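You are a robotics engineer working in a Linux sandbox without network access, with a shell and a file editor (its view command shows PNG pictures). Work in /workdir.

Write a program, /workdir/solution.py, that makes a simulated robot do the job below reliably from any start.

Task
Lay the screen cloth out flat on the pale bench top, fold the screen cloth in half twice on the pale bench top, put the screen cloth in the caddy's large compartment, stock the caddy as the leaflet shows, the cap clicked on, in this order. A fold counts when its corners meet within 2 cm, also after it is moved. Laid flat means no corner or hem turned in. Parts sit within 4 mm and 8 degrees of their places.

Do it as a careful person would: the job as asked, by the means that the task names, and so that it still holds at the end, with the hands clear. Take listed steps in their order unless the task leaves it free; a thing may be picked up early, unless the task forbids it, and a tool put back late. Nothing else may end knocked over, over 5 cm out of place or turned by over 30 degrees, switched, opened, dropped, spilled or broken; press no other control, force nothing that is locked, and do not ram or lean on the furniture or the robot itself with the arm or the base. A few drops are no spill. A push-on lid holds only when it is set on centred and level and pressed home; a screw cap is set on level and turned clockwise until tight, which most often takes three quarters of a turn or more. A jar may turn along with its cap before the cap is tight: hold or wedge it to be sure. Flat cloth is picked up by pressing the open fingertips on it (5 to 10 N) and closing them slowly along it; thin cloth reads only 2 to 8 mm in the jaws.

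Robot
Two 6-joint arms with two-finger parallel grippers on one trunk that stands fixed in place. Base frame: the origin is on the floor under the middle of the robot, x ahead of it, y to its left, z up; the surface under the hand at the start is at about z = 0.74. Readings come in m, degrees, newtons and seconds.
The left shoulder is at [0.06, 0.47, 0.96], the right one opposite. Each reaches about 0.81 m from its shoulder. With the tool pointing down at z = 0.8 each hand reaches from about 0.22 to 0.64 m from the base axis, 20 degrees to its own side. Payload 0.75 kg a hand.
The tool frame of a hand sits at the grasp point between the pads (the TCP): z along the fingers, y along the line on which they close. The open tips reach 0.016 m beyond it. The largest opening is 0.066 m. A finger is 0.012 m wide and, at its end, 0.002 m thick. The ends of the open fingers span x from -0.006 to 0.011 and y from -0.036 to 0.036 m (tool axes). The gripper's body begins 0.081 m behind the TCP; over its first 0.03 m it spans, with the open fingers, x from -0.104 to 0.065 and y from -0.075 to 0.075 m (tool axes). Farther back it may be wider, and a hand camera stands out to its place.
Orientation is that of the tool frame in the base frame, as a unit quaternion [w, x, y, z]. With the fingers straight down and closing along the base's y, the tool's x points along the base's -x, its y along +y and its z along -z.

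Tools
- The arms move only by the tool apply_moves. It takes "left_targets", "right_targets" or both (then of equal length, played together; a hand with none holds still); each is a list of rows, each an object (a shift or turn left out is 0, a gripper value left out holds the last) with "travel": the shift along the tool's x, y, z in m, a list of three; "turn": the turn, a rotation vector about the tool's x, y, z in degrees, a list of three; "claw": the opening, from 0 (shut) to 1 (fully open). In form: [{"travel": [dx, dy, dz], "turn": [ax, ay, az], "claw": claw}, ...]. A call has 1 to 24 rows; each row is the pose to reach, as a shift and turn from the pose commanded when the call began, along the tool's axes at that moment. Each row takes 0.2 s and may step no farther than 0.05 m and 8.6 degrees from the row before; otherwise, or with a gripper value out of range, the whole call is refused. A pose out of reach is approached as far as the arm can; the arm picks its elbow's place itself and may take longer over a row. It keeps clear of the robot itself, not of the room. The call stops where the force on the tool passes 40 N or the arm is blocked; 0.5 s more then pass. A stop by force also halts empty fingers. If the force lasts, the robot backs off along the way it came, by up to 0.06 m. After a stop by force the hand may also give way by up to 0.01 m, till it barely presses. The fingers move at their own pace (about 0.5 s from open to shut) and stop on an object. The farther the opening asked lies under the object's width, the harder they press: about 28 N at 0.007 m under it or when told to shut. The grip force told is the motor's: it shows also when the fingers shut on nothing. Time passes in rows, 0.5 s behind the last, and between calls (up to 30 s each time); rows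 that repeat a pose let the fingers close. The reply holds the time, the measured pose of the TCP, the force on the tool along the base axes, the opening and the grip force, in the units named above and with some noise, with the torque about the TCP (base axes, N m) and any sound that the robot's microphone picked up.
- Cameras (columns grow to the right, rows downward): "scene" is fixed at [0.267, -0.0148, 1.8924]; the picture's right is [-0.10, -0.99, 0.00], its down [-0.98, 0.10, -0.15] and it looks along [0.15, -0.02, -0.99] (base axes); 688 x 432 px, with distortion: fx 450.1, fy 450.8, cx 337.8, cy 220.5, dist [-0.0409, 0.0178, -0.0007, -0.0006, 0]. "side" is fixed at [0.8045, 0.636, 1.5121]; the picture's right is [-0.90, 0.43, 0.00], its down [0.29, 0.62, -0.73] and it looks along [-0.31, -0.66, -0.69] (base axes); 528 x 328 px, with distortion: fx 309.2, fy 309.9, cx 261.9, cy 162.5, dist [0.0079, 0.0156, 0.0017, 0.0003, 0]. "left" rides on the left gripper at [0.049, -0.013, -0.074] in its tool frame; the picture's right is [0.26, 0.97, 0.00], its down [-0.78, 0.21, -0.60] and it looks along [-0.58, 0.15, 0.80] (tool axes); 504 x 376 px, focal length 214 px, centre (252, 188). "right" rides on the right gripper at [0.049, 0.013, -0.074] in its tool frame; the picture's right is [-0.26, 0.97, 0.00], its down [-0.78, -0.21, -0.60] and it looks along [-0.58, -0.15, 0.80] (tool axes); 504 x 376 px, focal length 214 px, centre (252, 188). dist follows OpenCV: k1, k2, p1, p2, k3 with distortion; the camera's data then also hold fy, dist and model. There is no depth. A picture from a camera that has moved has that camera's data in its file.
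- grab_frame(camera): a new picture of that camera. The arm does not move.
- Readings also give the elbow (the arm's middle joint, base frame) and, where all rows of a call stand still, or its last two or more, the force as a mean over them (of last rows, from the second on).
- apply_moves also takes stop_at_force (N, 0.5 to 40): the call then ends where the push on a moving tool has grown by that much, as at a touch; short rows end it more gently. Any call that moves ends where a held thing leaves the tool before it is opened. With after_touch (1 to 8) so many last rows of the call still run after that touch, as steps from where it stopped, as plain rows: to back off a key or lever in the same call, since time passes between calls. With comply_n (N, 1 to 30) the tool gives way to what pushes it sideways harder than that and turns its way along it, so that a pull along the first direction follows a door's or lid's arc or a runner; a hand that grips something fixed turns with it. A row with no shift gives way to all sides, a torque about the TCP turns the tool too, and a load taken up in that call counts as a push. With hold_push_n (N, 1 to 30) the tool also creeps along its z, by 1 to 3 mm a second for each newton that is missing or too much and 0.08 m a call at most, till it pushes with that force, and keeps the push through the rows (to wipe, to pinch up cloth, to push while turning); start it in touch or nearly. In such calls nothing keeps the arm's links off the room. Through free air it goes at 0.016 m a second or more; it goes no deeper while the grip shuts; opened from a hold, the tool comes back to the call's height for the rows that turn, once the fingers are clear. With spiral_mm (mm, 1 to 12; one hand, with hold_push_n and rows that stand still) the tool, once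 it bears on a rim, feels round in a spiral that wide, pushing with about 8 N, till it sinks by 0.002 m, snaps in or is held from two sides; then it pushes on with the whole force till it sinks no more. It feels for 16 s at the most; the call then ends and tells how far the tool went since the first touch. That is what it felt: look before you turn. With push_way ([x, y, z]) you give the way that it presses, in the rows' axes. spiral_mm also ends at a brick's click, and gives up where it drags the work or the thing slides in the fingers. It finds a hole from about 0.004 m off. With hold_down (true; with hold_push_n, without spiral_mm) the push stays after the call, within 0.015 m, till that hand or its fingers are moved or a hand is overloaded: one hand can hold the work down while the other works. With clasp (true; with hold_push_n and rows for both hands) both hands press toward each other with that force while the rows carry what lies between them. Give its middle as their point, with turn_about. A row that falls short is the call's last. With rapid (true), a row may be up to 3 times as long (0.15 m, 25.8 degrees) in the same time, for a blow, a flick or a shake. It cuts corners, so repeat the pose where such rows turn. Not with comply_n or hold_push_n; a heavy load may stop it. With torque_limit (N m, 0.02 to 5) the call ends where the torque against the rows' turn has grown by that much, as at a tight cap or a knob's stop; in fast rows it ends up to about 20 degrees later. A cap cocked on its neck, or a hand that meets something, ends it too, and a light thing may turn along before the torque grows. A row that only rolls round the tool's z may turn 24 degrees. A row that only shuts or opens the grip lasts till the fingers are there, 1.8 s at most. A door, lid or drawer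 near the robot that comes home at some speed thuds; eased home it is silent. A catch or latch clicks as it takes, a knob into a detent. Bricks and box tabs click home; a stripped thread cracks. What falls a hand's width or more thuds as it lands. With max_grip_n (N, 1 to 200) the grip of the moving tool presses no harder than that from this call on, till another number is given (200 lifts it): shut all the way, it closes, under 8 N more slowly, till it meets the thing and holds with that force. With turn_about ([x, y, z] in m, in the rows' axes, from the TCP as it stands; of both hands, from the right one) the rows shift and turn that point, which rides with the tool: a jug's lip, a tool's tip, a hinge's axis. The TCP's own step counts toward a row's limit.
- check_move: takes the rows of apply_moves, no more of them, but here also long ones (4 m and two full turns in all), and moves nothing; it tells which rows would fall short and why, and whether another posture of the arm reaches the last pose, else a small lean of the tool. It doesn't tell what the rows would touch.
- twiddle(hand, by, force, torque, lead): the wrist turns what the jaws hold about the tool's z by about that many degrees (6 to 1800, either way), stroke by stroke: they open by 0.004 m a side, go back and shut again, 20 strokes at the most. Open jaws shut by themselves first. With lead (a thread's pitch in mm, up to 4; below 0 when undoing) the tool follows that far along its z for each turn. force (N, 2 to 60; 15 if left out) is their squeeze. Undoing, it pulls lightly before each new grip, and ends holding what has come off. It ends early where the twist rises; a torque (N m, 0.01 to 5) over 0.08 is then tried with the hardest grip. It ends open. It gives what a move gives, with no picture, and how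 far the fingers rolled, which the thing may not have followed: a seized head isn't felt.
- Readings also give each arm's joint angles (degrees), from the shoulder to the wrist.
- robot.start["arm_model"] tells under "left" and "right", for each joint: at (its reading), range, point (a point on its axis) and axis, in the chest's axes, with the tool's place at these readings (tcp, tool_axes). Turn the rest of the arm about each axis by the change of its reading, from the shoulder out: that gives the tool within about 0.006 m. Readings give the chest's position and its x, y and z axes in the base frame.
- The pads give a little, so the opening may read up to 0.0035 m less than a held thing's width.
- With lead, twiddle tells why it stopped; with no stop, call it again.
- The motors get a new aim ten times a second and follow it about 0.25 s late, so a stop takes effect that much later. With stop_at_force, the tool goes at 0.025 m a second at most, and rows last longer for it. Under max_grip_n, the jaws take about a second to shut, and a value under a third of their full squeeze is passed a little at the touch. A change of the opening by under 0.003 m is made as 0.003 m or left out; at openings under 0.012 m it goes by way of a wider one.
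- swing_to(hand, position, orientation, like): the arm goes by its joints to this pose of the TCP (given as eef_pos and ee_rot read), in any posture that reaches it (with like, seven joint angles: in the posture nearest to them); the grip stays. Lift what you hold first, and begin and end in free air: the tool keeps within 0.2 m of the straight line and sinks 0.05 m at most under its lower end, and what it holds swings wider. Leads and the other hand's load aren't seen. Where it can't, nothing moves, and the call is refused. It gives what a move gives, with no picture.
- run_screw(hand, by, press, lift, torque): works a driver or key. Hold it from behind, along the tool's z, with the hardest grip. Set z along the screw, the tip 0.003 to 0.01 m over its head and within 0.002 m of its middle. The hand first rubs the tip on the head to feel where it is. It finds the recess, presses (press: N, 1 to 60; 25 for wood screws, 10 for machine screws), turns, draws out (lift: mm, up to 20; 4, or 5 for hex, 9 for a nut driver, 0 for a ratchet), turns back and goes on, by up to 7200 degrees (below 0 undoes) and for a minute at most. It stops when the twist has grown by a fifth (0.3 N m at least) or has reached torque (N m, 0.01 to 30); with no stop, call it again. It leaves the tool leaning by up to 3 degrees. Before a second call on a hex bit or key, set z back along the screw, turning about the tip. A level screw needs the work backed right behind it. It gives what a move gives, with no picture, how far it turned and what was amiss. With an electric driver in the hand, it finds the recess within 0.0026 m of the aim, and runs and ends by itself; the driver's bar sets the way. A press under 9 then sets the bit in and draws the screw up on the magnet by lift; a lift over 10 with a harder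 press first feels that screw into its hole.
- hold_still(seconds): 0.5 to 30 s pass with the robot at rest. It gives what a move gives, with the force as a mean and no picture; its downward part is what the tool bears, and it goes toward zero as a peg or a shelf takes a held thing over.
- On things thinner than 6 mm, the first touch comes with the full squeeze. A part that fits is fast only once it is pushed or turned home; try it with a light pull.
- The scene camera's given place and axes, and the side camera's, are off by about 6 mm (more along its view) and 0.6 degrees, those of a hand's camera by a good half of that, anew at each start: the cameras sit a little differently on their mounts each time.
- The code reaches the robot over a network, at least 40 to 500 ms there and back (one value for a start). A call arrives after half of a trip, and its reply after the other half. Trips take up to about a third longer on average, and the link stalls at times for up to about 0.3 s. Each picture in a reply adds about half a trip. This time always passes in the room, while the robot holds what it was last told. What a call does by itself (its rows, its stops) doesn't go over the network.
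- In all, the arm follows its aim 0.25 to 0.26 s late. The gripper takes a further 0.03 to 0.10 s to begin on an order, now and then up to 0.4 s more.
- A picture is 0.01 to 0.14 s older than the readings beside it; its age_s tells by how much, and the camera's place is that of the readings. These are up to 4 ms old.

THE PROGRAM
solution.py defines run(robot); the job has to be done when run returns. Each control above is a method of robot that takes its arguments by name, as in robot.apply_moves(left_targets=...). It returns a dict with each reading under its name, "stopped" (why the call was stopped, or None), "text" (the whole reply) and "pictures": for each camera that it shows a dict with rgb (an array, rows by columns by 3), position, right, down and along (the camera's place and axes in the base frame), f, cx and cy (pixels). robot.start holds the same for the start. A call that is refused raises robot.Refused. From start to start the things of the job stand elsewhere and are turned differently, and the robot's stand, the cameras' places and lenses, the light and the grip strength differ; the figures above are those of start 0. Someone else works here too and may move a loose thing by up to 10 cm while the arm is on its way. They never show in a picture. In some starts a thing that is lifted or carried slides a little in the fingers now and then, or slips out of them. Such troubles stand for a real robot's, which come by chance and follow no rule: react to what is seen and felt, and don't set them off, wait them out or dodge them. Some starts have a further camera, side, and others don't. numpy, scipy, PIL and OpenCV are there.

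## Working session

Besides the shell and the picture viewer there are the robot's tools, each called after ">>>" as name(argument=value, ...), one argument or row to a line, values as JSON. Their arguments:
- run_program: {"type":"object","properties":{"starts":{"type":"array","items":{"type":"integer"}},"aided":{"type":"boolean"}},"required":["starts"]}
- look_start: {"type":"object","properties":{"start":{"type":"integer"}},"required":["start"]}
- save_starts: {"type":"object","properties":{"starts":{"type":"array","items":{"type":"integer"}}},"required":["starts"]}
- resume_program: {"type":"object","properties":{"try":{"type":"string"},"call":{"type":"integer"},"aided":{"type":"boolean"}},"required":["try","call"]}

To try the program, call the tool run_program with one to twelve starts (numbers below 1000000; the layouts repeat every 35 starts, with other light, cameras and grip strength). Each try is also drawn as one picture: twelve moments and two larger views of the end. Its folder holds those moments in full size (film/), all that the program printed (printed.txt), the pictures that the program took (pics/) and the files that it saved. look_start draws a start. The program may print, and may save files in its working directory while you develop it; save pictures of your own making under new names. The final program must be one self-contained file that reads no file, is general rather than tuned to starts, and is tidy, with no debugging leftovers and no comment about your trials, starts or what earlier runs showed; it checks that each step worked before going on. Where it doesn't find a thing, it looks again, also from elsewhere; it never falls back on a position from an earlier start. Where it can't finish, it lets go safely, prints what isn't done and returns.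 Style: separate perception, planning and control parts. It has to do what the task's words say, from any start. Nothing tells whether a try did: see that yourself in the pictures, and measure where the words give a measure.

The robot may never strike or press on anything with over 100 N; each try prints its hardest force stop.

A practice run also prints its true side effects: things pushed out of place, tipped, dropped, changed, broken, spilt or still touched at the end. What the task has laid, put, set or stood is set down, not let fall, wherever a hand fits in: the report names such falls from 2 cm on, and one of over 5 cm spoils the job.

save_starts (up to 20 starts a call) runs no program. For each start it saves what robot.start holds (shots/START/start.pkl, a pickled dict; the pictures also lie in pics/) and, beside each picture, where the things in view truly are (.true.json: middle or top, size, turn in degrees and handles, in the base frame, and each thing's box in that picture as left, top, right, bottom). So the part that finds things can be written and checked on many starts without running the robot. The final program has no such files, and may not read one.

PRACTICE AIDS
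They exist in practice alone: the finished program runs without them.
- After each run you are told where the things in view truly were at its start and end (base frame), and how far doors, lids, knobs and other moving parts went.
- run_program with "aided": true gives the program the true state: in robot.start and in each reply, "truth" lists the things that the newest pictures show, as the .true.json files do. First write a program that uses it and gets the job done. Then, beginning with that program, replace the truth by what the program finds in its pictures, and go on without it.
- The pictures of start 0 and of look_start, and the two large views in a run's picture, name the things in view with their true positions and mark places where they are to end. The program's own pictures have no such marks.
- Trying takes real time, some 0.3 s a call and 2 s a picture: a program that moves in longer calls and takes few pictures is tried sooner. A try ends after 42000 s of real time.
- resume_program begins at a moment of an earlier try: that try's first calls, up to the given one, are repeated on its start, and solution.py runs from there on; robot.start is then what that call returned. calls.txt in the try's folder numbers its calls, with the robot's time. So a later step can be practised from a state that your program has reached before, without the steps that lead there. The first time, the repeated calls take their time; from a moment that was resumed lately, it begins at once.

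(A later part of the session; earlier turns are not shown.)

```bash
cd /workdir/dev; cat ../src/24_bench.py ../src/23_things_view.py
```

```text
# ======================================================================================
# Perception: the caddy's sockets, and what is known of the bench
# ======================================================================================

BENCH_WIDTH, WIDTH_IN_USE = 1.24, 1.06      # leads lie along the right end
LINING = 0.004                    # the floors of the tray and the caddy lie this high above the bench
TRAY = Solid(np.zeros(2), BENCH_Z + 0.018, half=(0.04, 0.125))
CADDY = Solid(np.zeros(2), BENCH_Z + 0.036, half=(0.14, 0.106))
COMPARTMENT = Solid(np.array([-0.036, 0.0]), BENCH_Z + LINING, half=(0.1, 0.101))
SOCKETS = {     # from left to right as the leaflet has them: place in the caddy, height and middle radius of the rim
    BOTTLE: ((0.103, 0.0762), 0.0357, 0.021), BRUSH: ((0.103, 0.0282), 0.0357, 0.0103),
    TUBE: ((0.103, -0.0148), 0.0357, 0.0155), BULB: ((0.103, -0.072), 0.0252, 0.0175)}
TRUNK = [Solid(np.zeros(2), 0.843, half=(0.16, 0.284)), Solid(np.zeros(2), 0.808, half=(0.189, 0.5)),
         *(Solid(SHOULDER[side][:2], 0.885, 0.121) for side in SIDES)]      # what the arms keep clear of by themselves
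COLLAR = 0.103                    # the height on the bottle of the collar over which the cap goes
CAP_SEAT = 0.0925                 # the height on the bottle of the cap's lower edge when it is on


def rim_points(caddy, part, wider=0.0):
    place, height, radius = SOCKETS[part]
    circle = np.array([direction(angle) for angle in range(0, 360, 8)])
    return at_height(caddy.place(place) + (radius + wider) * circle, BENCH_Z + height + caddy.top - CADDY.top)


def rim_in_view(view, caddy, part):
    """Which points of a socket's rim the picture shows."""
    pixels = view.project(rim_points(caddy, part))
    return view.inside(pixels, 3) & (sample(view.hidden, pixels) == 0)


def fit_sockets(view, caddy, part, empty):
    """The caddy moved to where the empty sockets' rims shine, one of them best; and how clearly that one shows.
    Where several rims are in view, their spacing also tells how far below the camera they are."""
    shade, middle = np.log(blur(view.rgb.mean(2), 0.6) + 4), rim_points(caddy, part).mean(0)
    slope = (middle - view.pose.place)[:2] / (middle - view.pose.place)[2]

    def moved(x, y, rise=0.0, turn=0.0):
        place = middle[:2] + [x, y] + rise * slope + rot_z(turn)[:2, :2] @ (caddy.middle - middle[:2])
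        return replace(caddy, middle=place, top=caddy.top + rise, yaw=caddy.yaw + turn)

    def shine(box, which):
        hole, inner, outer, beside = (sample(shade, view.project(rim_points(box, which, wider)))
                                      for wider in (-0.0022, -0.0008, 0.0008, 0.0022))
        steps = (inner - hole).clip(-0.1, 0.3) + (outer - beside).clip(-0.1, 0.3)
        return (steps * rim_in_view(view, box, which)).mean()

    all_shine = lambda x: sum(shine(moved(*x), which) for which in [part, *empty])
    fit = max(itertools.product(np.arange(-0.015, 0.0151, 0.0015), repeat=2), key=all_shine)
    fit = climb(lambda x: shine(moved(*x), part), fit, [0.001, 0.001])
    if sum(rim_in_view(view, moved(*fit), which).mean() > 0.6 for which in empty) > 1:
        rises = np.arange(-0.006, 0.0061, 0.002) + CADDY.top - caddy.top
        fit = climb(all_shine, max(([*fit, rise, turn] for rise in rises for turn in (-1, 0, 1)), key=all_shine), [0.0005, 0.0005, 0.001, 0.5])
    return moved(*fit), shine(moved(*fit), part)


class Bench:
    """What is known of the bench top and the things on it."""

    def __init__(self, scene):
        self.corner = find_bench_corner(scene)
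        self.scene = self.tray = self.caddy = self.cloth = None
        self.fold_faces = None                              # the direction from the cloth's middle to its last fold
        self.fold_leeway = 0.0                              # by how much the outline of the folded cloth may be too large
        self.berth = 0.045                                  # how far the parts are kept from the cloth
        self.loose, self.seated = {}, []
        self.failed = {part: [] for part in PARTS}          # the ways to handle each part that have not worked
        self.update(scene)

    def place(self, back, right):
        """The point so far behind the bench's front edge and so far from its left edge."""
        return self.corner + [back, -right]

    def floor_at(self, places):
        """The height on which a part would rest; 0 off the part of the bench that is in use."""
        places = np.asarray(places)[..., :2]
        in_use = (abs(places - self.place(0.23, WIDTH_IN_USE / 2)) < [0.23, WIDTH_IN_USE / 2]).all(-1)
        lined = sum(box.beside(places) < 0 for box in (self.tray, self.caddy) if box)
        return in_use * (BENCH_Z + LINING * lined)

    def compartment(self):
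        return replace(COMPARTMENT, middle=self.caddy.place(COMPARTMENT.middle), yaw=self.caddy.yaw)

    def seat(self, part):
        """The part in its place in the caddy."""
        foot = at_height(self.caddy.place(SOCKETS[BOTTLE if part is CAP else part][0]), BENCH_Z + LINING + self.caddy.top - CADDY.top)
        return Sighting(part, foot + (part is CAP) * CAP_SEAT * UP, UP)

    def without_seated(self, view, but=None):
        for part in self.seated:
            view = view if part is but else hide(view, self.seat(part), margin=4)
        return view

    def in_seat(self, view, part):
        """The part, if a picture from close by shows it in its place."""
        seat = self.seat(part)
        seen = fit_seated(self.without_seated(view, but=part) if part is not CAP else view, seat, CADDY.top)
        log('in_seat', part.name, mm(seen.middle - seat.middle), 'tilt %.1f score %.2f' % (seen.tilt, seen.score), true_part(RIG[0], part))  #D
        shot(view, 'seat', seen.pieces())  #D
        return seen if seen.score > 0.42 and length(seen.middle - seat.middle) < 0.007 and seen.tilt < 7 else None

    def work_area(self, margin=0.0):
        """The part of the bench that the work on the cloth needs."""
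        return Solid(self.place(0.25, 0.68), 0, margin, (0.3, 0.34))

    def in_the_way(self):
        """The loose parts that stand in the work area or by the cloth."""
        near_cloth = lambda sighting: self.cloth is not None and self.cloth.depth(sighting.balls()).max() > -self.berth
        return [part for part, sighting in self.loose.items() if (part is not BRUSH or not self.tray.beside(sighting.foot) < 0)
                and (self.work_area().beside(sighting.middle) < 0 or near_cloth(sighting))]

    def note_caddy(self, caddy):
        self.caddy = replace(caddy, yaw=wrap(caddy.yaw, 180))

    def update_boxes(self, view, only_missing=False):
        """Look for the caddy and the tray. The slim brush is too faint from afar, but its ring is on the tray."""
        tray, caddy = find_box(view, TRAY, "tray", self.floor_at), find_box(view, CADDY, "grey", self.floor_at)
        is_news = lambda seen, known: seen and (not known or not only_missing and length(seen.middle - known.middle) > 0.012)
        if is_news(caddy, self.caddy):
            self.note_caddy(caddy)
        if is_news(tray, self.tray):
            if not self.tray or BRUSH in self.loose and length(self.loose[BRUSH].foot[:2] - self.tray.middle) < 0.02:
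                self.loose[BRUSH] = resting(BRUSH, tray.middle, BENCH_Z + LINING)
            self.tray = tray

    def update(self, scene):
        """Take in a picture of the scene camera."""
        self.update_boxes(scene)
        self.scene, self.cloth = scene, see_cloth(scene, self.floor_at)
        wanted = [part for part in PARTS if part is not BRUSH and part not in self.seated]
        self.loose.update(find_parts(self.without_seated(scene), self.floor_at, wanted, self.loose, least=0.2))

    def update_from_hand(self, view, part):
        """Look for a part in a picture of a hand's camera."""
        wanted = [other for other in ([BOTTLE] if part is CAP else []) + [part] if other not in self.seated]
        found = find_parts(self.without_seated(view), self.floor_at, wanted, self.loose, least=0.33)
        for q, f in found.items(): log('hand sees', q.name, mm(f.foot), 'tilt %.0f col %.2f crisp %.2f' % (f.tilt, f.score, crispness(view, f, 2)), true_part(RIG[0], q))  #D
        self.loose.update(found)
        return found.get(part)

    def fixtures(self):
        """The robot's trunk, the leaflet that leans away at the back, the wall on the right, and the leads."""
        back = [Solid(self.place(depth + 0.3, BENCH_WIDTH / 2), BENCH_Z + top, half=(0.3, BENCH_WIDTH / 2))
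                for depth, top in ((0.475, 0.07), (0.51, 0.15), (0.55, 0.3))]
        return TRUNK + back + [Solid(self.place(0.3, BENCH_WIDTH + 0.3), 2.0, half=(1.0, 0.3)),
                               Solid(self.place(0.45, 1.15), BENCH_Z + 0.012, half=(0.21, 0.07))]

    def caddy_solids(self):
        caddy = self.caddy
        return caddy.hollow(BENCH_Z + LINING) + [Solid(caddy.place((0.0655, 0)), caddy.top, 0.0015, (0, caddy.half[1]), caddy.yaw)] + [
            Solid(caddy.place(place), BENCH_Z + height, radius + 0.001) for place, height, radius in SOCKETS.values()]

    def standing(self, without=()):
        sightings = [sighting for sighting in (*self.loose.values(), *map(self.seat, self.seated)) if sighting.part not in without]
        return [solid for sighting in sightings for solid in sighting.solids()]

    def solids(self, without=()):
        return self.fixtures() + self.tray.hollow(BENCH_Z + LINING) + self.caddy_solids() + self.standing(without)


# ======================================================================================
# Perception: rigid things, found by drawing them into the picture where they fit best
# ======================================================================================

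PALETTE = {     # tints, as tints() gives them
    "wood": [(0, 0, 0), (0.01, 0.02, -0.3)],
    "cloth": [(0.02, 0.5, -0.05), (0.02, 0.3, -0.05), (0.04, 0.55, -0.5)],
    "tray": [(-0.35, -0.09, -0.1), (-0.28, -0.13, 0.05), (-0.3, -0.05, -0.7)],
    "grey": [(-0.15, -0.31, -0.4), (-0.12, -0.25, -0.52), (-0.17, -0.34, -1.0), (-0.11, -0.25, -1.2)],
    "white": [(-0.11, -0.24, 0.15), (-0.1, -0.2, -0.12)],
    "blue": [(-0.45, -0.42, -0.45), (-0.7, -0.52, -0.15), (-0.42, -0.45, 0.0), (-0.3, -0.39, 0.1)],
    "green": [(-0.6, 0.2, -0.12), (-0.45, 0.13, -0.05), (-0.36, 0.03, 0.08), (-0.55, 0.17, -0.6)],
    "red": [(0.88, -0.08, -1.0), (0.65, -0.08, -0.8)],
    "orange": [(0.12, 0.25, -0.5)],
    "dark": [(0.02, -0.14, -0.42), (0.02, -0.12, -0.8), (0.0, -0.15, -1.4)]}
TINT_WEIGHTS = np.array([1.0, 1.0, 0.3], np.float32)
CIRCLE = np.array([direction(angle) for angle in range(0, 360, 15)])


def colour_match(view, colour):
    """From 1 where a pixel has this colour to -1 where it has another; 0 where the fingers are in the way."""
    if "distances" not in view.cache:
        tint = tints(view).astype(np.float32)
        view.cache["distances"] = {name: np.min([length((tint - np.float32(shade)) * TINT_WEIGHTS) for shade in shades], 0)
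                                   for name, shades in PALETTE.items()}
    if colour not in view.cache:
        distances = view.cache["distances"]
        other = np.min([distance for name, distance in distances.items() if name != colour], 0)
        match = np.clip(2 * (other - distances[colour]) / (other + distances[colour] + 1e-6), -1, 1)
        view.cache[colour] = np.where(view.hidden, 0, match).astype(np.float32)
    return view.cache[colour]


def finger_mask(view, mount, opening):
    """The pixels that a hand's own fingers cover."""
    mask = np.zeros(view.rgb.shape[:2], np.uint8)
    for sign in (-1, 1):
        points = [[x, sign * y, 0.0148 - rise] for rise in (0, 0.03, 0.07)
                  for x in (-0.0011 - 0.18 * rise, 0.0087 + 0.21 * rise) for y in (opening / 2, opening / 2 + 0.0021 + 0.41 * rise)]
        cv2.fillConvexPoly(mask, cv2.convexHull(view.project(np.array(points), mount).astype(np.int32)), 1)
    return grow(mask, 3)


def drawing(view, pieces, zoom):
    """Convex pieces (points, colour) as the camera would see them: their numbers from 1 on, and the top left pixel."""
    outlines = [view.project(points).clip(-60, max(view.rgb.shape) + 60) for points, _ in pieces]
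    low, high = np.floor(np.vstack(outlines).min(0)) - 1, np.vstack(outlines).max(0) + 2
    labels = np.zeros(((high - low)[::-1] * zoom).astype(int), np.uint8)
    for i in np.argsort([-length(points.mean(0) - view.pose.place) for points, _ in pieces]):
        cv2.fillConvexPoly(labels, cv2.convexHull(((outlines[i] - low) * zoom * 16).astype(np.int32)), int(i) + 1, 8, 4)
    return labels, low


def agreement(view, pieces):
    """How many more pixels speak for the pieces than against them, and how many they cover."""
    size = np.ptp(view.project(np.vstack([points for points, _ in pieces])), axis=0).max()
    zoom = float(np.clip(200 / (size + 1), 0.4, 4).round(1))
    labels, low = drawing(view, pieces, zoom)
    window = np.array([[1 / zoom, 0, low[0]], [0, 1 / zoom, low[1]]])
    total = covered = 0.0
    for i, (_, colour) in enumerate(pieces):
        if colour:
            match = cv2.warpAffine(colour_match(view, colour), window, labels.shape[::-1],
                                   flags=cv2.INTER_LINEAR | cv2.WARP_INVERSE_MAP)[labels == i + 1]
            total, covered = total + match.sum(), covered + np.count_nonzero(match)
    return total / zoom ** 2, covered / zoom ** 2


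def climb(score, start, steps, rounds=2):
    """The values near start for which the score is highest."""
    start, steps = np.array(start, float), np.array(steps, float)
    for scale in (1.0, 0.4)[:rounds]:
        simplex = scale * np.vstack([np.zeros(len(start)), np.eye(len(start))])
        start = start + steps * minimize(lambda x: -score(start + steps * x), simplex[0], method="Nelder-Mead",
                                         options={"initial_simplex": simplex, "xatol": 0.04, "fatol": np.inf}).x
    return start


@dataclass(frozen=True)
class Part:
    """A part that is round about its axis. Bands are (height, radius, height, radius) in mm, and a colour."""
    name: str
    bands: tuple
    telltales: tuple              # the bands whose colours give it away
    grip_height: float
    grip_width: float
    lying_tilt: float = 90.0
    leans: tuple = (0, 12, 22, 30, 38, 45, 52)          # the angles to its axis at which the fingers may come
    soft: tuple = ()              # the bands that give in a grip

    @property
    def height(self):
        return self.bands[-1][2] / 1000

    @property
    def profile(self):
        return np.array([band[:4] for band in self.bands]).reshape(-1, 2) / 1000

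    @property
    def rings(self):
        """The heights and radii at which it ends, steps in or out, or changes colour."""
        rings = [self.bands[0][:2], self.bands[-1][2:4]]
        for below, above in zip(self.bands, self.bands[1:]):
            if abs(below[3] - above[1]) > 0.9:
                rings += [below[2:4], above[:2]]
            elif below[4] != above[4]:
                rings.append(above[:2])
        return np.array(rings) / 1000


BOTTLE = Part("screen cleaner", ((0, 17.6, 23, 18, None), (23, 18, 76.6, 18, "blue"), (76.6, 18, 86, 18, "white"),
                                 (86, 18, 90.5, 14.2, "white"), (90.5, 11.2, 103, 11.2, "white"),
                                 (103, 6.6, 118, 6.5, "white")), (1, 4), 0.064, 0.036)
CAP = Part("pump cap", ((0, 13, 31, 13, "blue"),), (0,), 0.022, 0.027)
BRUSH = Part("dusting brush", ((0, 8, 12, 8, None), (12, 8, 64.3, 8, "orange"), (64.3, 8.3, 79.2, 8.3, None),
                               (79.2, 7.5, 104, 12, "dark"), (104, 12, 112, 8.6, "dark")), (1, 4), 0.058, 0.016, 88,
             (38, 45, 52))
TUBE = Part("swab tube", ((0, 13, 34, 13, "white"), (34, 13, 74, 13, "green"), (74, 13, 78.7, 13, None),
                          (78.7, 13.4, 90, 13.4, "green")), (3,), 0.07, 0.027)
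BULB = Part("air bulb", ((0, 15, 18.4, 15, "red"), (18.4, 15, 33, 22.5, "red"), (33, 22.5, 46, 25, "red"),
                         (46, 25, 62, 20.5, "red"), (62, 20.5, 78, 7.5, "red"), (78, 5.4, 122, 1.8, "dark")),
            (3,), 0.051, 0.05, 78, soft=(1, 2, 3))
PARTS = (BOTTLE, CAP, BRUSH, TUBE, BULB)


@dataclass
class Sighting:
    """Where a part is. The score tells which share of its picture bears that out, less the share against."""
    part: Part
    foot: np.ndarray
    axis: np.ndarray
    score: float = 0.0

    def at(self, height):
        return self.foot + np.multiply.outer(height, self.axis)

    @property
    def middle(self):
        return self.at(self.part.height / 2)

    @property
    def tilt(self):
        return float(np.degrees(np.arccos(np.clip(self.axis[2], -1, 1))))

    @property
    def standing(self):
        return self.tilt < 45

    def carried(self, start, goal):
        """Where the part gets to as the hand that holds it goes from one pose to another."""
        return Sighting(self.part, goal.point(start.local(self.foot)), goal.axes @ start.axes.T @ self.axis)

    def balls(self):
        heights = np.linspace(0, self.part.height, 9)
        radii = np.interp(heights, *self.part.profile.T)
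        return np.c_[self.at(np.clip(heights, radii, np.maximum(self.part.height - radii, radii))), radii]

    def solids(self):
        if self.standing:
            return [Solid(self.foot[:2], self.at(high / 1000)[2], max(near, far) / 1000) for _, near, high, far, _ in self.part.bands]
        radius = self.part.profile[:, 1].max()
        return [Solid(self.middle[:2], self.middle[2] + radius, radius, (self.part.height / 2, 0), heading(self.axis))]

    def pieces(self):
        across = unit(np.cross(self.axis, [0.31, 0.83, 0.47]))
        circle = CIRCLE @ np.array([across, np.cross(self.axis, across)])
        rings = [self.at(height) + radius * circle for height, radius in self.part.profile]
        return [(np.vstack(rings[2 * i:2 * i + 2]), band[4]) for i, band in enumerate(self.part.bands)]

    def edges(self, eye):
        """Points on the edges that the part shows to an eye, and the ways in which the edges run there."""
        level = (eye - self.foot) @ self.axis
        towards = eye - self.at(level)
        frame = np.array([unit(towards), np.cross(self.axis, unit(towards))])
        spoke = lambda angle: np.stack([np.cos(angle), np.sin(angle)], -1) @ frame
        points, ways = [], []
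        for (low, near), (high, far) in np.delete(self.part.profile.reshape(-1, 2, 2), self.part.soft, 0):
            slope, heights = (far - near) / (high - low), np.arange(low + 0.001, high, 0.002)
            grazing = (near + slope * (level - low)) / length(towards)
            for angle in (np.arccos(grazing), -np.arccos(grazing)) if abs(grazing) < 1 else ():
                points.append(self.at(heights) + np.outer(near + slope * (heights - low), spoke(angle)))
                ways.append(np.tile(self.axis + slope * spoke(angle), (len(heights), 1)))
        for height, radius in self.part.rings:
            angles = np.arange(0, 2 * np.pi, 0.0015 / radius)
            points.append(self.at(height) + radius * spoke(angles))
            ways.append(spoke(angles + np.pi / 2))
        points, ways = np.vstack(points), np.vstack(ways)
        rays = points[:, None] + unit(eye - points)[:, None] * np.geomspace(0.001, 0.1, 12)[:, None] - self.foot
        heights = rays @ self.axis
        within = np.interp(heights, *self.part.profile.T, left=0, right=0) - length(rays - heights[..., None] * self.axis)
        shown = (within < 0.0002).all(1)
        return points[shown], ways[shown]

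    def scored(self, view):
        total, covered = agreement(view, self.pieces())
        self.score = total / max(covered, 30)
        return self


def resting(part, middle, floor, bearing=None):
    """A part with its middle over a place: standing, or lying with its top towards the bearing."""
    axis = UP if bearing is None else rot_z(bearing) @ rot_y(part.lying_tilt) @ UP
    lowest = (part.profile @ [axis[2], -length(axis[:2])]).min()
    return Sighting(part, at_height(middle[:2] - axis[:2] * part.height / 2, floor - lowest), axis)


def fit_resting(view, guess, floor):
    count = 2 if guess.standing else 3
    place = lambda x: resting(guess.part, x[:2], floor, *x[2:])
    best = climb(lambda x: agreement(view, place(x).pieces())[0], [*guess.middle[:2], heading(guess.axis)][:count],
                 [0.004, 0.004, 10][:count])
    return place(best).scored(view)


def shown_edges(view, sighting, above=0.0):
    """The pixels and normals of a part's edges in a picture, from some height up, and the weight of those not shown."""
    points, ways = sighting.edges(view.pose.place)
    pixels = view.project(points)
    shown = view.inside(pixels, 2) & (sample(view.hidden, pixels) == 0) & (points[:, 2] > above)
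    return pixels[shown], normals_of(pixels[shown], view.project(points[shown] + 0.0005 * ways[shown])), 0.1 * (~shown).sum()


def crispness(view, sighting, scale, above=0.0, fewest=10):
    """From 0 to 1: how clearly the picture has the part's edges, within scale pixels. Too few edges count as missing."""
    if ("logs", scale) not in view.cache:
        view.cache["logs", scale] = log_colours(view.rgb, 0.7 * scale) * np.float32([1.5, 1.5, 1.0])
    pixels, normals, unseen = shown_edges(view, sighting, above)
    if not len(pixels):
        return 0.0
    one, other = remap(view.cache["logs", scale], np.float32([pixels + scale * normals, pixels - scale * normals]))
    contrast = length(one - other)
    return float((contrast / (contrast + 0.15)).sum() / max(len(pixels) + unseen, fewest))


def fit_edges(view, moved, steps, starts, above=0.0):
    """The sighting, of all that moved gives for values of about the size of steps, whose edges and colours show best."""
    steps, fewest = np.array(steps), max(0.9 * len(shown_edges(view, moved(starts[0]), above)[0]), 10)
    merit = lambda x, scale: crispness(view, moved(x), scale, above, fewest) - 0.006 * np.log1p((x / steps) ** 2).sum()
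    with_colour = lambda x, scale: merit(x, scale) + 0.2 * moved(x).scored(view).score
    starts = starts[:1] + sorted(starts[1:], key=lambda x: -with_colour(x, 3))[:2]
    fits = [climb(lambda x: merit(x, 1), climb(lambda x: merit(x, 3), start, steps, 1), steps / 2, 1) for start in starts]
    best = moved(max(fits, key=lambda x: with_colour(x, 1)))
    return replace(best, score=crispness(view, best, 1, above, fewest))


def fit_held(view, guess, hand, again=True):
    """A part between the pads: it may have slid, or turned about the line on which they close."""
    def moved(x):
        turn = turn_matrix(np.radians(x[3] * hand.axes[:, 1] + x[4] * np.cross(hand.axes[:, 1], guess.axis)))
        return Sighting(guess.part, hand.place + turn @ (guess.foot - hand.place + hand.axes @ x[:3]), turn @ guess.axis)

    slides = [np.r_[-slide / 1000 * UP @ hand.axes, turn, 0] for slide in (*range(0, 41, 4), -5, -10)
              for turn in (0, -5, 5, -11, 11, -18, 18, -27, 27)]
    seen = fit_edges(view.unmasked(), moved, [0.002, 0.001, 0.002, 2, 0.7], slides)
    if again and length(seen.foot - guess.foot) > 0.006:
        return fit_held(view, seen, hand, again=False)
    return replace(seen, axis=guess.axis) if seen.axis @ guess.axis > np.cos(np.radians(3)) else seen


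def fit_seated(view, guess, above):
    """A part that should stand in its place, though maybe a little aslant or too high."""
    moved = lambda x: Sighting(guess.part, guess.foot + x[:3], unit(guess.axis + np.r_[np.radians(x[3:]), 0]))
    starts = [[x, y, 0, 0, 0] for x in (0, -0.004, 0.004) for y in (0, -0.004, 0.004)]
    return fit_edges(view, moved, [0.002, 0.002, 0.001, 1, 1], starts, above)


def guesses_at(view, part, floor_at):
    """Ways in which a part could stand or lie where one of its telltale colours shows."""
    for low, _, high, radius, colour in (part.bands[i] for i in part.telltales):
        least = 0.5 * (radius / 1000 * view.focal[0] / (view.pose.place[2] - BENCH_Z)) ** 2
        _, _, stats, centres = cv2.connectedComponentsWithStats((colour_match(view, colour) > 0.2).astype(np.uint8))
        sized = (stats[1:, cv2.CC_STAT_AREA] > least) & (stats[1:, cv2.CC_STAT_AREA] < 400 * least)
        for pixel, bearing in itertools.product(centres[1:][sized], [None, *range(0, 360, 30)]):
            band = resting(part, np.zeros(2), BENCH_Z, bearing).at((low + high) / 2000)
            middle = (view.on_plane(pixel, band[2]) - band)[:2]
            if floor_at(middle):
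                yield resting(part, middle, floor_at(middle), bearing)


def find_part(view, part, floor_at, expected):
    """The best fit of a part, standing or lying, wherever floor_at gives a floor for it; None if there is none."""
    guesses = sorted(guesses_at(view, part, floor_at), key=lambda guess: -guess.scored(view).score)
    best = [guess for guess in guesses if guess.standing][:3] + [guess for guess in guesses if not guess.standing][:3]
    fits = [fit_resting(view, guess, floor_at(guess.middle)) for guess in best + expected if floor_at(guess.middle)]
    from_close_by = view.joints is not None
    merit = lambda fit: agreement(view, fit.pieces())[0] * fit.score * (1.0 if fit.standing else 0.75)
    fits = sorted((fit for fit in fits if fit.score > 0.1 and (not from_close_by or crispness(view, fit, 2) > 0.38)), key=merit)
    rivals = [fit for fit in fits if length(fit.middle - fits[-1].middle) < 0.012]      # a lying cap has a standing one's outline
    return max(rivals, key=lambda fit: merit(fit) * (crispness(view, fit, 1) ** 8 if from_close_by else 1), default=None)


def hide(view, sighting, margin=2):
    """The same picture with a part's pixels taken out of account."""
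    labels, low = drawing(view, sighting.pieces(), 1)
    covered = cv2.warpAffine(labels, np.c_[np.eye(2), low], view.rgb.shape[1::-1], flags=cv2.INTER_NEAREST) > 0
    return view.without(grow(covered, margin))


def find_parts(view, floor_at, parts, known, least):
    """Sightings by part. What one part explains is not used for the next, for the cap is as blue as the label."""
    found = {}
    for part in parts:
        sighting = find_part(view, part, floor_at, [known[part]] if part in known else [])
        if sighting and sighting.score > least:
            found[part] = sighting
            view = hide(view, sighting)
    return found


def fit_box(view, box, colour):
    """A box on the bench, moved and turned to where its colour is."""
    moved = lambda x: replace(box, middle=x[:2], yaw=x[2])
    pieces = lambda x: [(moved(x).corners(), colour)]
    best = climb(lambda x: agreement(view, pieces(x))[0], [*box.middle, box.yaw], [0.008, 0.008, 3])
    total, covered = agreement(view, pieces(best))
    return moved(best), total / max(covered, 1)


def find_box(view, box, colour, floor_at):
    """The best fit of a box of known size anywhere on the bench; None if there is none."""
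    grid, fits = Grid(np.array([0.15, -0.8]), np.array([0.8, 0.6]), 0.004), []
    match = remap(colour_match(view, colour), grid.pixels(view, box.top)) * (floor_at(grid.xy) > 0)
    for patch in blobs(shrink(grow(match > 0.1, 3), 5), smallest=box.half[0] * box.half[1] / grid.cell ** 2)[:3]:
        middle, _, angle = cv2.minAreaRect(grid.xy[patch].astype(np.float32))
        fits += [fit_box(view, replace(box, middle=np.array(middle), yaw=wrap(angle, 90) + turn), colour) for turn in (0, 90)]
    on_wood = lambda fit: sample(wood_mask(view), view.project(at_height(fit.border(0.025), BENCH_Z))).mean()
    merits = [score * on_wood(fit) for fit, score in fits]
    return fits[np.argmax(merits)][0] if max(merits, default=0) > 0.12 else None


def find_bench_corner(view):
    """The near left corner of the bench top."""
    grid = Grid(np.array([0.05, -0.4]), np.array([0.7, 0.75]), 0.002)
    wood = remap(wood_mask(view), grid.pixels(view))
    edge = lambda shares: int(np.cumsum(shares - 0.3).argmax())
    front = edge(wood[:, grid.xy[0, :, 1] < 0.3].mean(1))
    left = grid.shape[1] - 1 - edge(wood[:front].mean(0)[::-1])
    return grid.xy[front, left]
```

```bash
cd /workdir/dev; rm -f ../view/a.png; python3 z.py 3 '109_start140/s780_held*' '109_start140/s782_held*' '109_start140/s790_held*' '109_start140/s792_held*' '109_start140/s801_held*' '109_start140/s823_held*' '109_start140/s856_held*' '109_start140/s867_seat*' '109_start140/s981_seat*'; cat z.py; grep -h "in_seat" ../runs/{08[4-9],09*,10*}_start*/log.txt | awk '{for(i=1;i<=NF;i++) if($i=="score") s=$(i+1); print $4,$5,s,$NF}' | sort | uniq -c | awk '{printf "%s %s %s x%s | ", $3,$4,$5,$1} END {print ""}'
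```

```text
# z.py cols file... : c*.pkl -> zoomed top view round the cloth with true corners; jpg as is
from a23 import *
from PIL import Image
import os
def zoomed(f,half=float(os.environ.get("H",0.17))):
    cell=half/189
    b,V,d=loadc(f); m=b.cloth.middle; g=Grid(m-half,m+half,cell)
    im=np.clip(cv2.remap(V.rgb.astype(np.float32),g.pixels(V,BENCH_Z+0.005),None,cv2.INTER_CUBIC),0,255).astype(np.uint8)
    for k,c in enumerate(d['truth'].get('screen cloth',{}).get('own_corners',[])):
        p=tuple(int(v) for v in g.index(np.array(c))[::-1]); cv2.circle(im,p,3,(255,0,0),1); cv2.putText(im,str(k),(p[0]+4,p[1]-4+10*(k%2)),0,.4,(255,0,0),1)
    return im
cols=int(sys.argv[1]); ims=[]
for pat in sys.argv[2:]:
    for f in sorted(glob.glob('/workdir/runs/'+pat)):
        im=zoomed(f) if f.endswith('.pkl') else np.array(Image.open(f).convert('RGB'))
        s=min(376/im.shape[0],504/im.shape[1]); im=cv2.resize(im,None,fx=s,fy=s,interpolation=cv2.INTER_AREA)
        cv2.putText(im,'/'.join(f.split('/')[-2:])[:-4],(3,12),0,.42,(0,0,255),1); ims.append(im)
rows=[]
for i in range(0,len(ims),cols):
    rows.append(np.hstack([np.pad(x,((0,378-x.shape[0]),(0,2),(0,0))) for x in ims[i:i+cols]]))
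W=max(r.shape[1] for r in rows); os.makedirs('/workdir/view',exist_ok=True)
Image.fromarray(np.vstack([np.pad(r,((0,0),(0,W-r.shape[1]),(0,0))) for r in rows])).save('/workdir/view/a.png')
bulb 0.71 0) x1 | bulb 0.72 0) x4 | bulb 0.73 0) x4 | bulb 0.74 0) x6 | bulb 0.75 0) x1 | bulb 0.76 0) x4 | bulb 0.77 0) x1 | bulb 0.79 0) x1 | brush 0.42 44) x1 | brush 0.48 44) x1 | brush 0.51 44) x1 | brush 0.57 0) x1 | brush 0.58 0) x1 | brush 0.59 0) x3 | brush 0.60 0) x3 | brush 0.61 0) x6 | brush 0.62 0) x3 | brush 0.63 0) x1 | brush 0.64 0) x3 | brush 0.65 0) x2 | cap 0.57 19) x1 | cap 0.76 0) x3 | cap 0.77 0) x13 | cap 0.78 0) x10 | cleaner 0.46 0) x1 | cleaner 0.50 0) x3 | cleaner 0.51 0) x1 | cleaner 0.52 0) x6 | cleaner 0.53 0) x3 | cleaner 0.54 0) x2 | cleaner 0.55 0) x2 | cleaner 0.58 0) x1 | tube 0.70 0) x2 | tube 0.71 0) x4 | tube 0.72 0) x7 | tube 0.73 0) x6 | tube 0.74 0) x3 | tube 0.75 0) x2 | 
```

View /workdir/view/a.png

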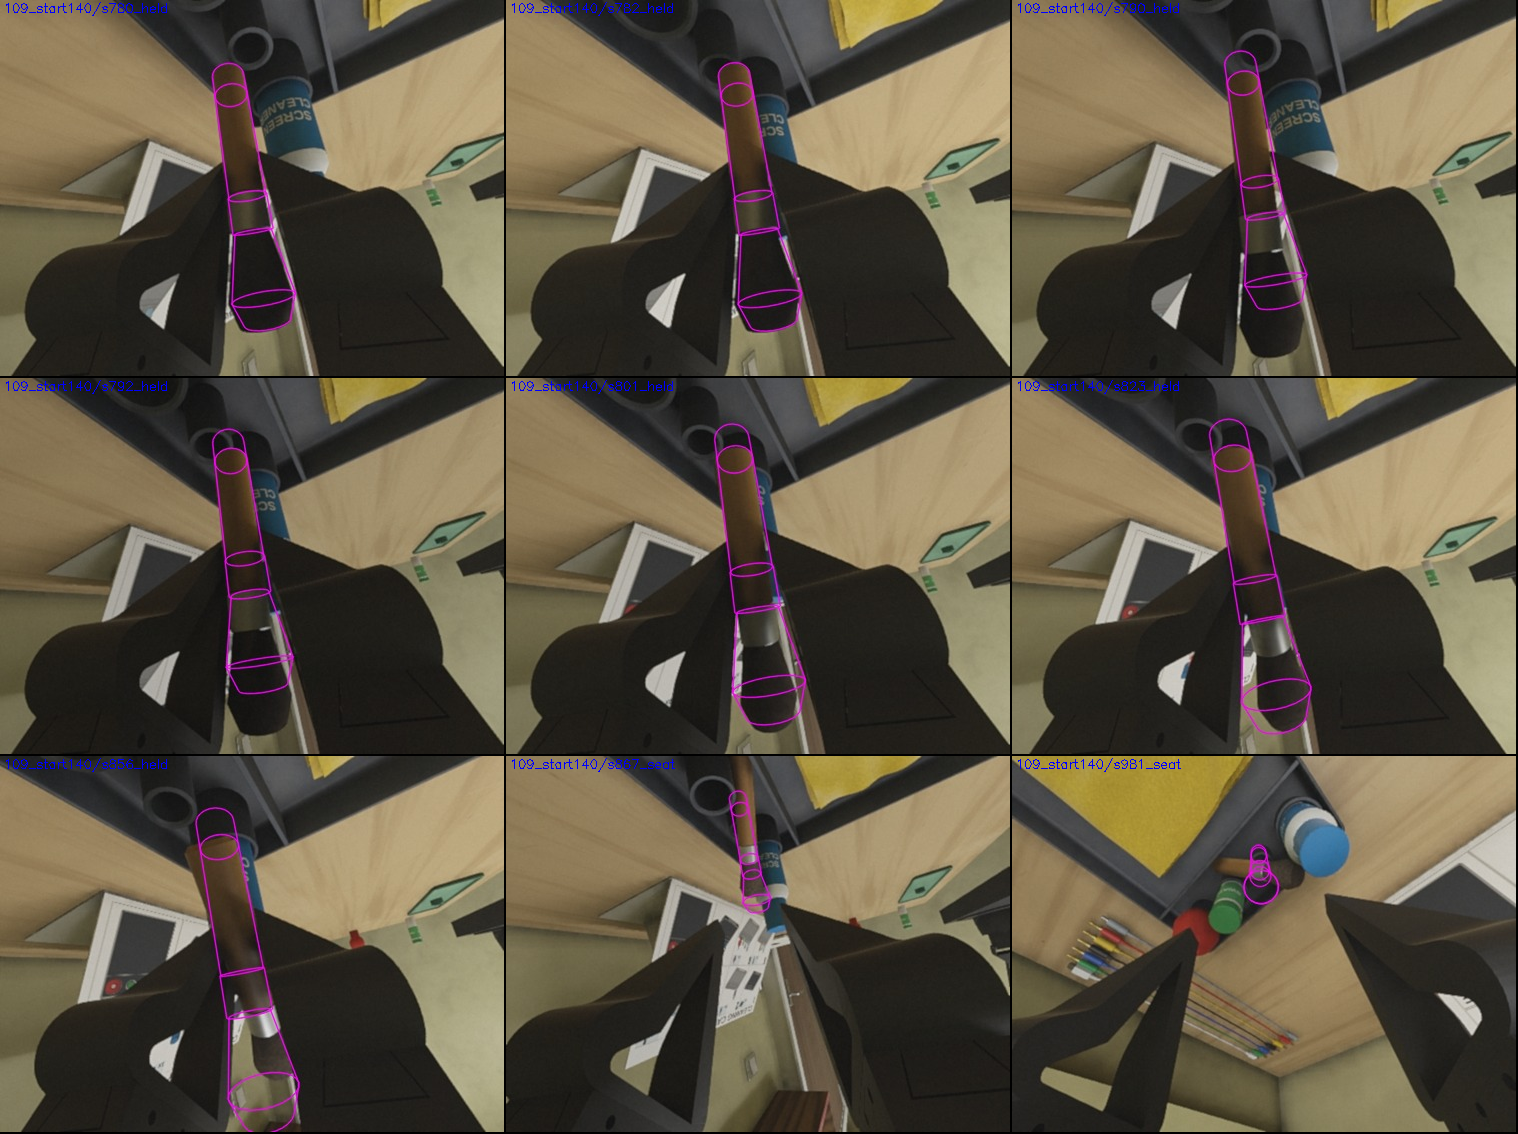

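```bash
cd /workdir/dev; cat > a72.py <<'E'
import glob,re,sys
for d in sorted(glob.glob('/workdir/runs/*_start*')):
    if int(d.split('/')[-1][:3])<int(sys.argv[1]): continue
    try: L=open(d+'/log.txt').read().split('\n')
    except: continue
    part=None; out=[]
    for l in L:
        m=re.search(r'\] take (\w+ \w+) (\w+) (\d+) (\d+) (\d+)',l)
        if m: part=m.group(1).split()[1]; info=m.groups()[1:]; new=True
        m=re.search(r'\] above (\[.*?\]) TRUE\((\[.*?\]) foot (\S+) tilt (\d+)',l)
        if m:
            if new: out.append('\n   %-8s %s '%(part,'/'.join(info[1:]))); new=False
            out.append(' A%s t%s'%(m.group(1).replace(' ',''),m.group(4)))
        m=re.search(r'\] sunk (\S+) (\[.*?\])',l)
        if m: out.append('.')
        if 'STOCKED' in l: out.append(' OK')
        if 'MISHAP' in l and out: out.append(' X(%s)'%l.split('MISHAP')[1][-30:])
    if out: print(d.split('/')[-1],''.join(out))
E
python3 a72.py 55 | cut -c1-260
```

```text
055_start0 
   cleaner  0/45/15  A[-1.0,1.2,3.8] t0 OK
   cap      0/45/15  A[-0.5,-0.7,1.6] t0 OK X( the dusting brush has moved)
   brush    52/90/75  A[1.1,0.7,4.7] t0 OK
055_start11 
   cleaner  0/60/15  A[0.4,1.1,3.6] t0 OK
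   cap      0/60/15  A[-0.7,-0.2,0.4] t0 OK
   brush    38/90/75  A[-0.5,-0.8,3.2] t1 OK
   tube     0/60/75  A[-0.1,0.7,3.5] t1 OK
   bulb     22/60/45  A[-5.0,-0.1,-0.2] t2 A[-3.8,1.2,2.9] t1 A[-1.6,0.3,2.0] t0 A[-2.7,-1.5,1.3] t1 A[3.0,-0.9,3.6] t1 OK OK
055_start13  OK
055_start15 
   cleaner  0/60/15  A[-0.4,-0.4,2.4] t1 OK
   cap      0/60/15  A[-0.3,-1.1,3.2] t0 OK
   brush    38/60/75  A[-2.4,1.3,1.3] t2 OK
   tube     0/60/75  A[-0.9,0.0,3.3] t0 OK
   bulb     22/60/45  A[-1.3,0.1,2.5] t0 OK
055_start16 
   cleaner  12/45/30  A[0.9,-0.2,2.0] t0 OK OK
055_start18 
   cleaner  12/45/30  A[-1.0,-0.8,1.8] t0 A[-2.0,-0.5,2.9] t1 A[-1.8,0.6,3.7] t0 OK
   cap      12/45/15  A[-0.8,-0.4,-0.5] t0 OK OK
055_start2 
   cleaner  0/60/15  A[-0.6,-0.1,0.4] t1 OK
   cap      0/60/15  A[-0.4,0.0,1.3] t0 OK
   brush    45/75/75  A[1.0,-0.9,5.5] t1 OK
   tube     0/60/75  A[-1.6,1.8,1.8] t0 OK OK
055_start20 
   cleaner  0/45/15  A[0.1,0.6,2.2] t0 OK X(d does not get to the pump cap)
   cap      0/45/15  A[-0.9,-1.4,1.2] t0 OK X(s not get to the dusting brush)
   brush    45/90/75  A[-2.2,0.6,3.1] t1 A[-2.2,-0.3,3.8] t1 A[1.0,0.6,3.3] t1 OK
   tube     0/60/75  A[-0.2,-0.1,3.1] t1 OK
   bulb     22/60/45  A[-0.4,-0.5,4.5] t1 OK OK
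055_start24  OK
055_start5  OK
055_start8  OK
055_start9 
   cleaner  0/60/15  A[-0.5,-0.5,1.2] t0 OK X(pump cap is not in the fingers) X( the pump cap has moved)
   cap      0/60/15  A[-2.6,-2.0,-0.3] t0 A[-4.4,0.3,0.3] t0 A[-0.5,1.2,4.5] t1 OK X( the dusting brush has moved)
   brush    45/90/75  A[-3.1,-0.5,-0.0] t0 A[0.6,-1.4,6.7] t0 A[-1.9,2.2,2.2] t2 A[-0.8,-1.6,3.6] t1 A[3.3,0.2,3.5] t0 OK
   tube     45/75/75  A[0.4,-1.0,4.7] t0 OK OK
066_start12  OK
066_start21  OK
066_start23 
   cleaner  0/60/45  A[-0.4,-0.8,4.3] t0... OK
   cap      0/60/15  A[0.0,-0.3,3.8] t0. OK OK
066_start25 
   cleaner  0/60/15  A[-0.9,0.1,2.0] t0... OK
   cap      0/60/15  A[-1.1,-0.7,1.8] t0. OK
   brush    38/90/60  A[-2.7,1.6,0.8] t1... OK X( does not get to the swab tube)
   tube     0/60/75  A[-0.9,-0.1,2.5] t0. A[-2.1,1.1,4.6] t0... OK
   bulb     22/60/45  A[-1.5,0.5,2.1] t1. A[-1.9,0.6,3.0] t2. A[-0.8,2.8,2.4] t2... OK OK
066_start26 
   cleaner  12/60/30  A[-0.6,-0.4,2.7] t1... OK
   cap      0/60/105  A[-0.6,-0.0,3.3] t0. OK OK
066_start27 
   cleaner  0/60/15  A[-0.8,-1.2,0.8] t0. A[-3.8,-0.7,1.5] t0... OK
   cap      0/45/15  A[-1.3,-1.6,1.4] t1. OK
   brush    38/75/75  A[-2.4,1.1,0.2] t1... OK
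   tube     0/60/75  A[-2.5,0.2,1.0] t1... OK
   bulb     22/60/45  A[1.1,2.1,3.4] t1... OK OK
066_start28  OK
066_start30  OK
066_start31  OK
066_start32 
   cleaner  22/60/45  A[0.1,1.7,4.5] t0... OK
   cap      22/60/15  A[-0.5,-1.1,2.2] t0. A[-2.2,-0.6,2.7] t4. OK
   brush    38/90/75  A[-2.9,0.1,0.5] t1... OK
   tube     12/60/60  A[-4.0,0.3,1.3] t1. A[-2.0,1.6,2.2] t0... OK
   bulb     12/60/45  A[-3.1,0.0,-0.4] t0. A[-2.1,0.3,2.8] t1. A[2.0,3.4,5.7] t3... OK OK
066_start34  OK
066_start6  OK
084_start46 
   cleaner  0/60/15  A[-3.1,-0.7,-0.1] t1... OK X(pump cap is not in the fingers)
   cap      12/60/15  A[-0.7,0.2,2.2] t1. OK
   brush    38/90/75  A[-0.2,0.3,4.2] t1... OK
   tube     0/60/75  A[-2.9,-0.6,1.0] t1... OK
   bulb     12/60/45  A[-0.7,1.8,3.9] t3... OK OK
084_start47 
   cleaner  0/60/15  A[-4.5,-0.6,1.8] t0. A[-3.2,-0.8,3.2] t1... OK
   cap      0/60/15  A[-1.1,-0.8,1.2] t0. A[-3.3,-2.8,2.9] t2. OK OK
084_start50  OK
084_start51  OK
084_start64 
   cleaner  0/60/0  A[-1.8,0.7,-1.4] t1. A[-3.6,0.4,0.9] t1... OK
   cap      0/60/0  A[-1.9,-0.3,1.7] t1. OK
   brush    38/60/60  A[-0.8,0.9,3.6] t1... OK
   tube     0/60/285  A[0.2,-0.3,3.2] t1. A[-5.4,-0.4,1.8] t1. A[0.8,1.9,3.2] t1... OK
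   bulb     12/60/45  A[-1.6,1.4,1.5] t0... OK OK
103_start101 
   cleaner  0/60/15  A[-3.1,-0.9,0.5] t1... OK
   cap      0/45/15  A[-0.7,-0.2,3.3] t0. OK
   brush    45/75/75  A[-3.8,2.3,1.3] t2. A[-1.8,0.4,3.7] t4. A[-2.3,2.2,3.5] t0... OK X( does not get to the swab tube)
   tube     12/45/75  A[-1.8,-0.5,1.0] t1... OK
   bulb     12/60/45  A[0.2,-0.6,3.8] t1... OK OK
103_start71 
   cleaner  22/45/30  A[-2.4,-0.4,0.8] t1. A[-2.1,-0.7,3.2] t1... OK
   cap      12/45/15  A[0.3,-0.5,5.7] t0. A[-2.0,-0.1,9.5] t11. OK OK
103_start93 
   cleaner  0/60/45  A[0.5,-0.2,3.6] t0... OK
   cap      0/60/15  A[-0.7,-0.5,1.6] t0. OK
   brush    38/90/60  A[0.4,0.5,2.7] t1... OK
   tube     0/60/75  A[0.1,-0.6,4.5] t0... OK
   bulb     22/45/45  A[-0.8,-0.5,2.9] t2... OK OK
104_start122 
   cleaner  0/60/15  A[-3.1,-0.1,1.2] t1... OK
   cap      0/60/15  A[-1.5,-0.6,2.6] t0. OK
   brush    38/90/75  A[-2.5,1.5,1.5] t2... OK
   tube     0/60/75  A[-1.3,0.3,1.5] t1... OK
   bulb     22/60/45  A[-2.3,1.4,2.0] t0... OK OK
104_start124 
   cleaner  0/60/0  A[-1.1,0.7,2.9] t0... OK
   cap      0/60/0  A[-1.1,-0.2,2.1] t0. OK
   brush    38/60/75  A[-1.5,0.7,1.9] t1... OK
   tube     0/60/285  A[-0.4,0.3,3.8] t0... OK
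   bulb     22/60/45  A[-2.3,0.7,1.7] t1... OK OK
104_start127 
   cleaner  0/60/0  A[-1.4,0.5,3.3] t0... OK
   cap      0/60/0  A[-1.6,-0.3,2.9] t0. A[-3.3,0.6,2.7] t1. OK
   brush    38/90/60  A[-1.4,1.3,1.7] t1... OK
   tube     0/60/285  A[-2.0,0.3,3.0] t1. A[-3.3,-0.4,2.6] t1... OK
   bulb     12/60/45  A[0.6,0.8,4.3] t1... OK OK
104_start130 
   cleaner  0/60/15  A[-1.5,-0.4,3.5] t0... OK
   cap      0/60/15  A[0.2,-0.5,4.1] t1. A[-3.2,-0.3,2.6] t1. OK
   brush    38/90/60  A[-1.2,0.2,2.3] t0... OK
   tube     0/60/75  A[-1.0,-0.0,3.0] t1... OK
   bulb     22/60/45  A[-0.5,-0.2,4.2] t2... OK OK
104_start132 
   cleaner  0/45/15  A[-0.3,0.8,4.3] t0... OK X(e pump cap is not where it was) X(e pump cap is not where it was) X(e pump cap is not where it was) X(e pump cap is not where it was) X(e pump cap is not where it was) OK
104_start138 
   cleaner  0/60/15  A[-1.9,0.3,3.7] t1... OK OK
108_start142 
   cleaner  0/60/15  A[-2.0,0.9,3.2] t1. A[-2.8,-1.4,2.8] t2. A[-5.2,2.2,0.3] t0... OK
   cap      0/60/15  A[1.2,0.2,4.9] t0. OK X(ting brush is not where it was) X(ting brush is not where it was) X(ting brush is not where it was) X(ting brush is not where it was) X(ting brush is not where it was) X( the dusting brush has moved) X( the dusting 
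   brush    38/90/75  A[-2.0,1.9,2.3] t1. A[-3.0,1.9,3.9] t2. A[-1.5,3.8,3.3] t2. A[-1.9,-0.2,1.7] t3... OK OK
109_start109 
   cleaner  0/60/15  A[-2.5,-0.3,1.1] t0... OK
   cap      0/60/15  A[-0.0,0.1,3.5] t0. A[-1.7,-0.3,2.9] t2. OK
   brush    38/75/60  A[-1.6,1.5,1.5] t0... OK
   tube     0/60/75  A[-0.6,-0.6,3.5] t0... OK OK
109_start140 
   cleaner  0/60/15  A[-2.4,-0.2,-0.7] t1... OK
   cap      0/60/15  A[0.3,1.6,2.6] t0. OK
   brush    38/75/75  A[-6.9,0.9,-0.3] t2.. A[-9.0,1.0,-1.5] t6... A[-2.4,3.7,2.6] t15... A[-1.3,-1.8,1.2] t9... A[-0.5,0.6,0.5] t17... A[5.6,3.3,7.6] t24... A[3.0,-2.0,3.7] t32... A[-4.1,2.1,4.8] t38... OK
   tube     0/60/75  A[-1.6,1.1,1.2] t1. A[-3.1,-0.5,3.1] t1... OK
   bulb     12/60/45  A[-0.7,-0.2,3.1] t2... OK OK
109_start141 
   cleaner  12/45/15  A[-1.9,-1.0,-0.1] t1. A[-3.4,-1.0,1.6] t1. A[2.2,2.7,6.4] t2. A[0.6,-2.5,4.4] t1... OK
   cap      12/45/15  A[-0.3,-0.7,2.8] t0. A[-1.2,-0.5,6.9] t2. A[-1.1,2.0,7.3] t2. OK
   brush    38/30/60  A[0.1,1.7,3.9] t0... OK
   tube     12/45/60  A[1.3,0.2,5.4] t1. A[-1.6,1.2,5.1] t0... OK
   bulb     22/45/45  A[-1.9,0.1,2.4] t3... OK OK
109_start142 
   cleaner  0/60/15  A[0.1,0.6,1.9] t0. A[-0.2,-1.6,5.9] t1... OK
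   cap      0/60/15  A[-0.5,-0.7,0.5] t1. A[-3.8,-1.4,1.7] t0. A[-0.8,2.5,1.6] t1. A[-1.1,-3.1,2.1] t3. A[2.1,0.2,3.6] t3. A[-0.3,2.8,0.9] t2. A[2.5,-2.7,3.6] t2. A[-4.8,3.2,3.0] t3. A[-3.5,-4.2,2.8] t3. X( the pump cap does not go in) OK
109_start143 
   cleaner  0/60/15  A[-1.8,-0.0,2.7] t1... OK
   cap      0/60/15  A[0.2,-1.0,3.6] t0. A[-3.3,-1.0,4.3] t2. OK
   brush    38/90/75  A[-1.8,2.0,1.7] t1... OK
   tube     0/60/75  A[-3.7,-0.8,1.3] t1... OK
   bulb     22/60/45  A[-2.1,0.3,1.6] t0... OK OK
109_start146 
   cleaner  12/60/30  A[-1.4,-0.5,0.9] t0... OK
   cap      0/60/75  A[0.6,2.0,9.7] t1. A[-2.8,-1.4,8.2] t1. OK
   brush    38/90/75  A[-0.5,-1.1,1.7] t1... OK
   tube     0/60/75  A[-0.6,0.4,2.1] t0... OK OK
```

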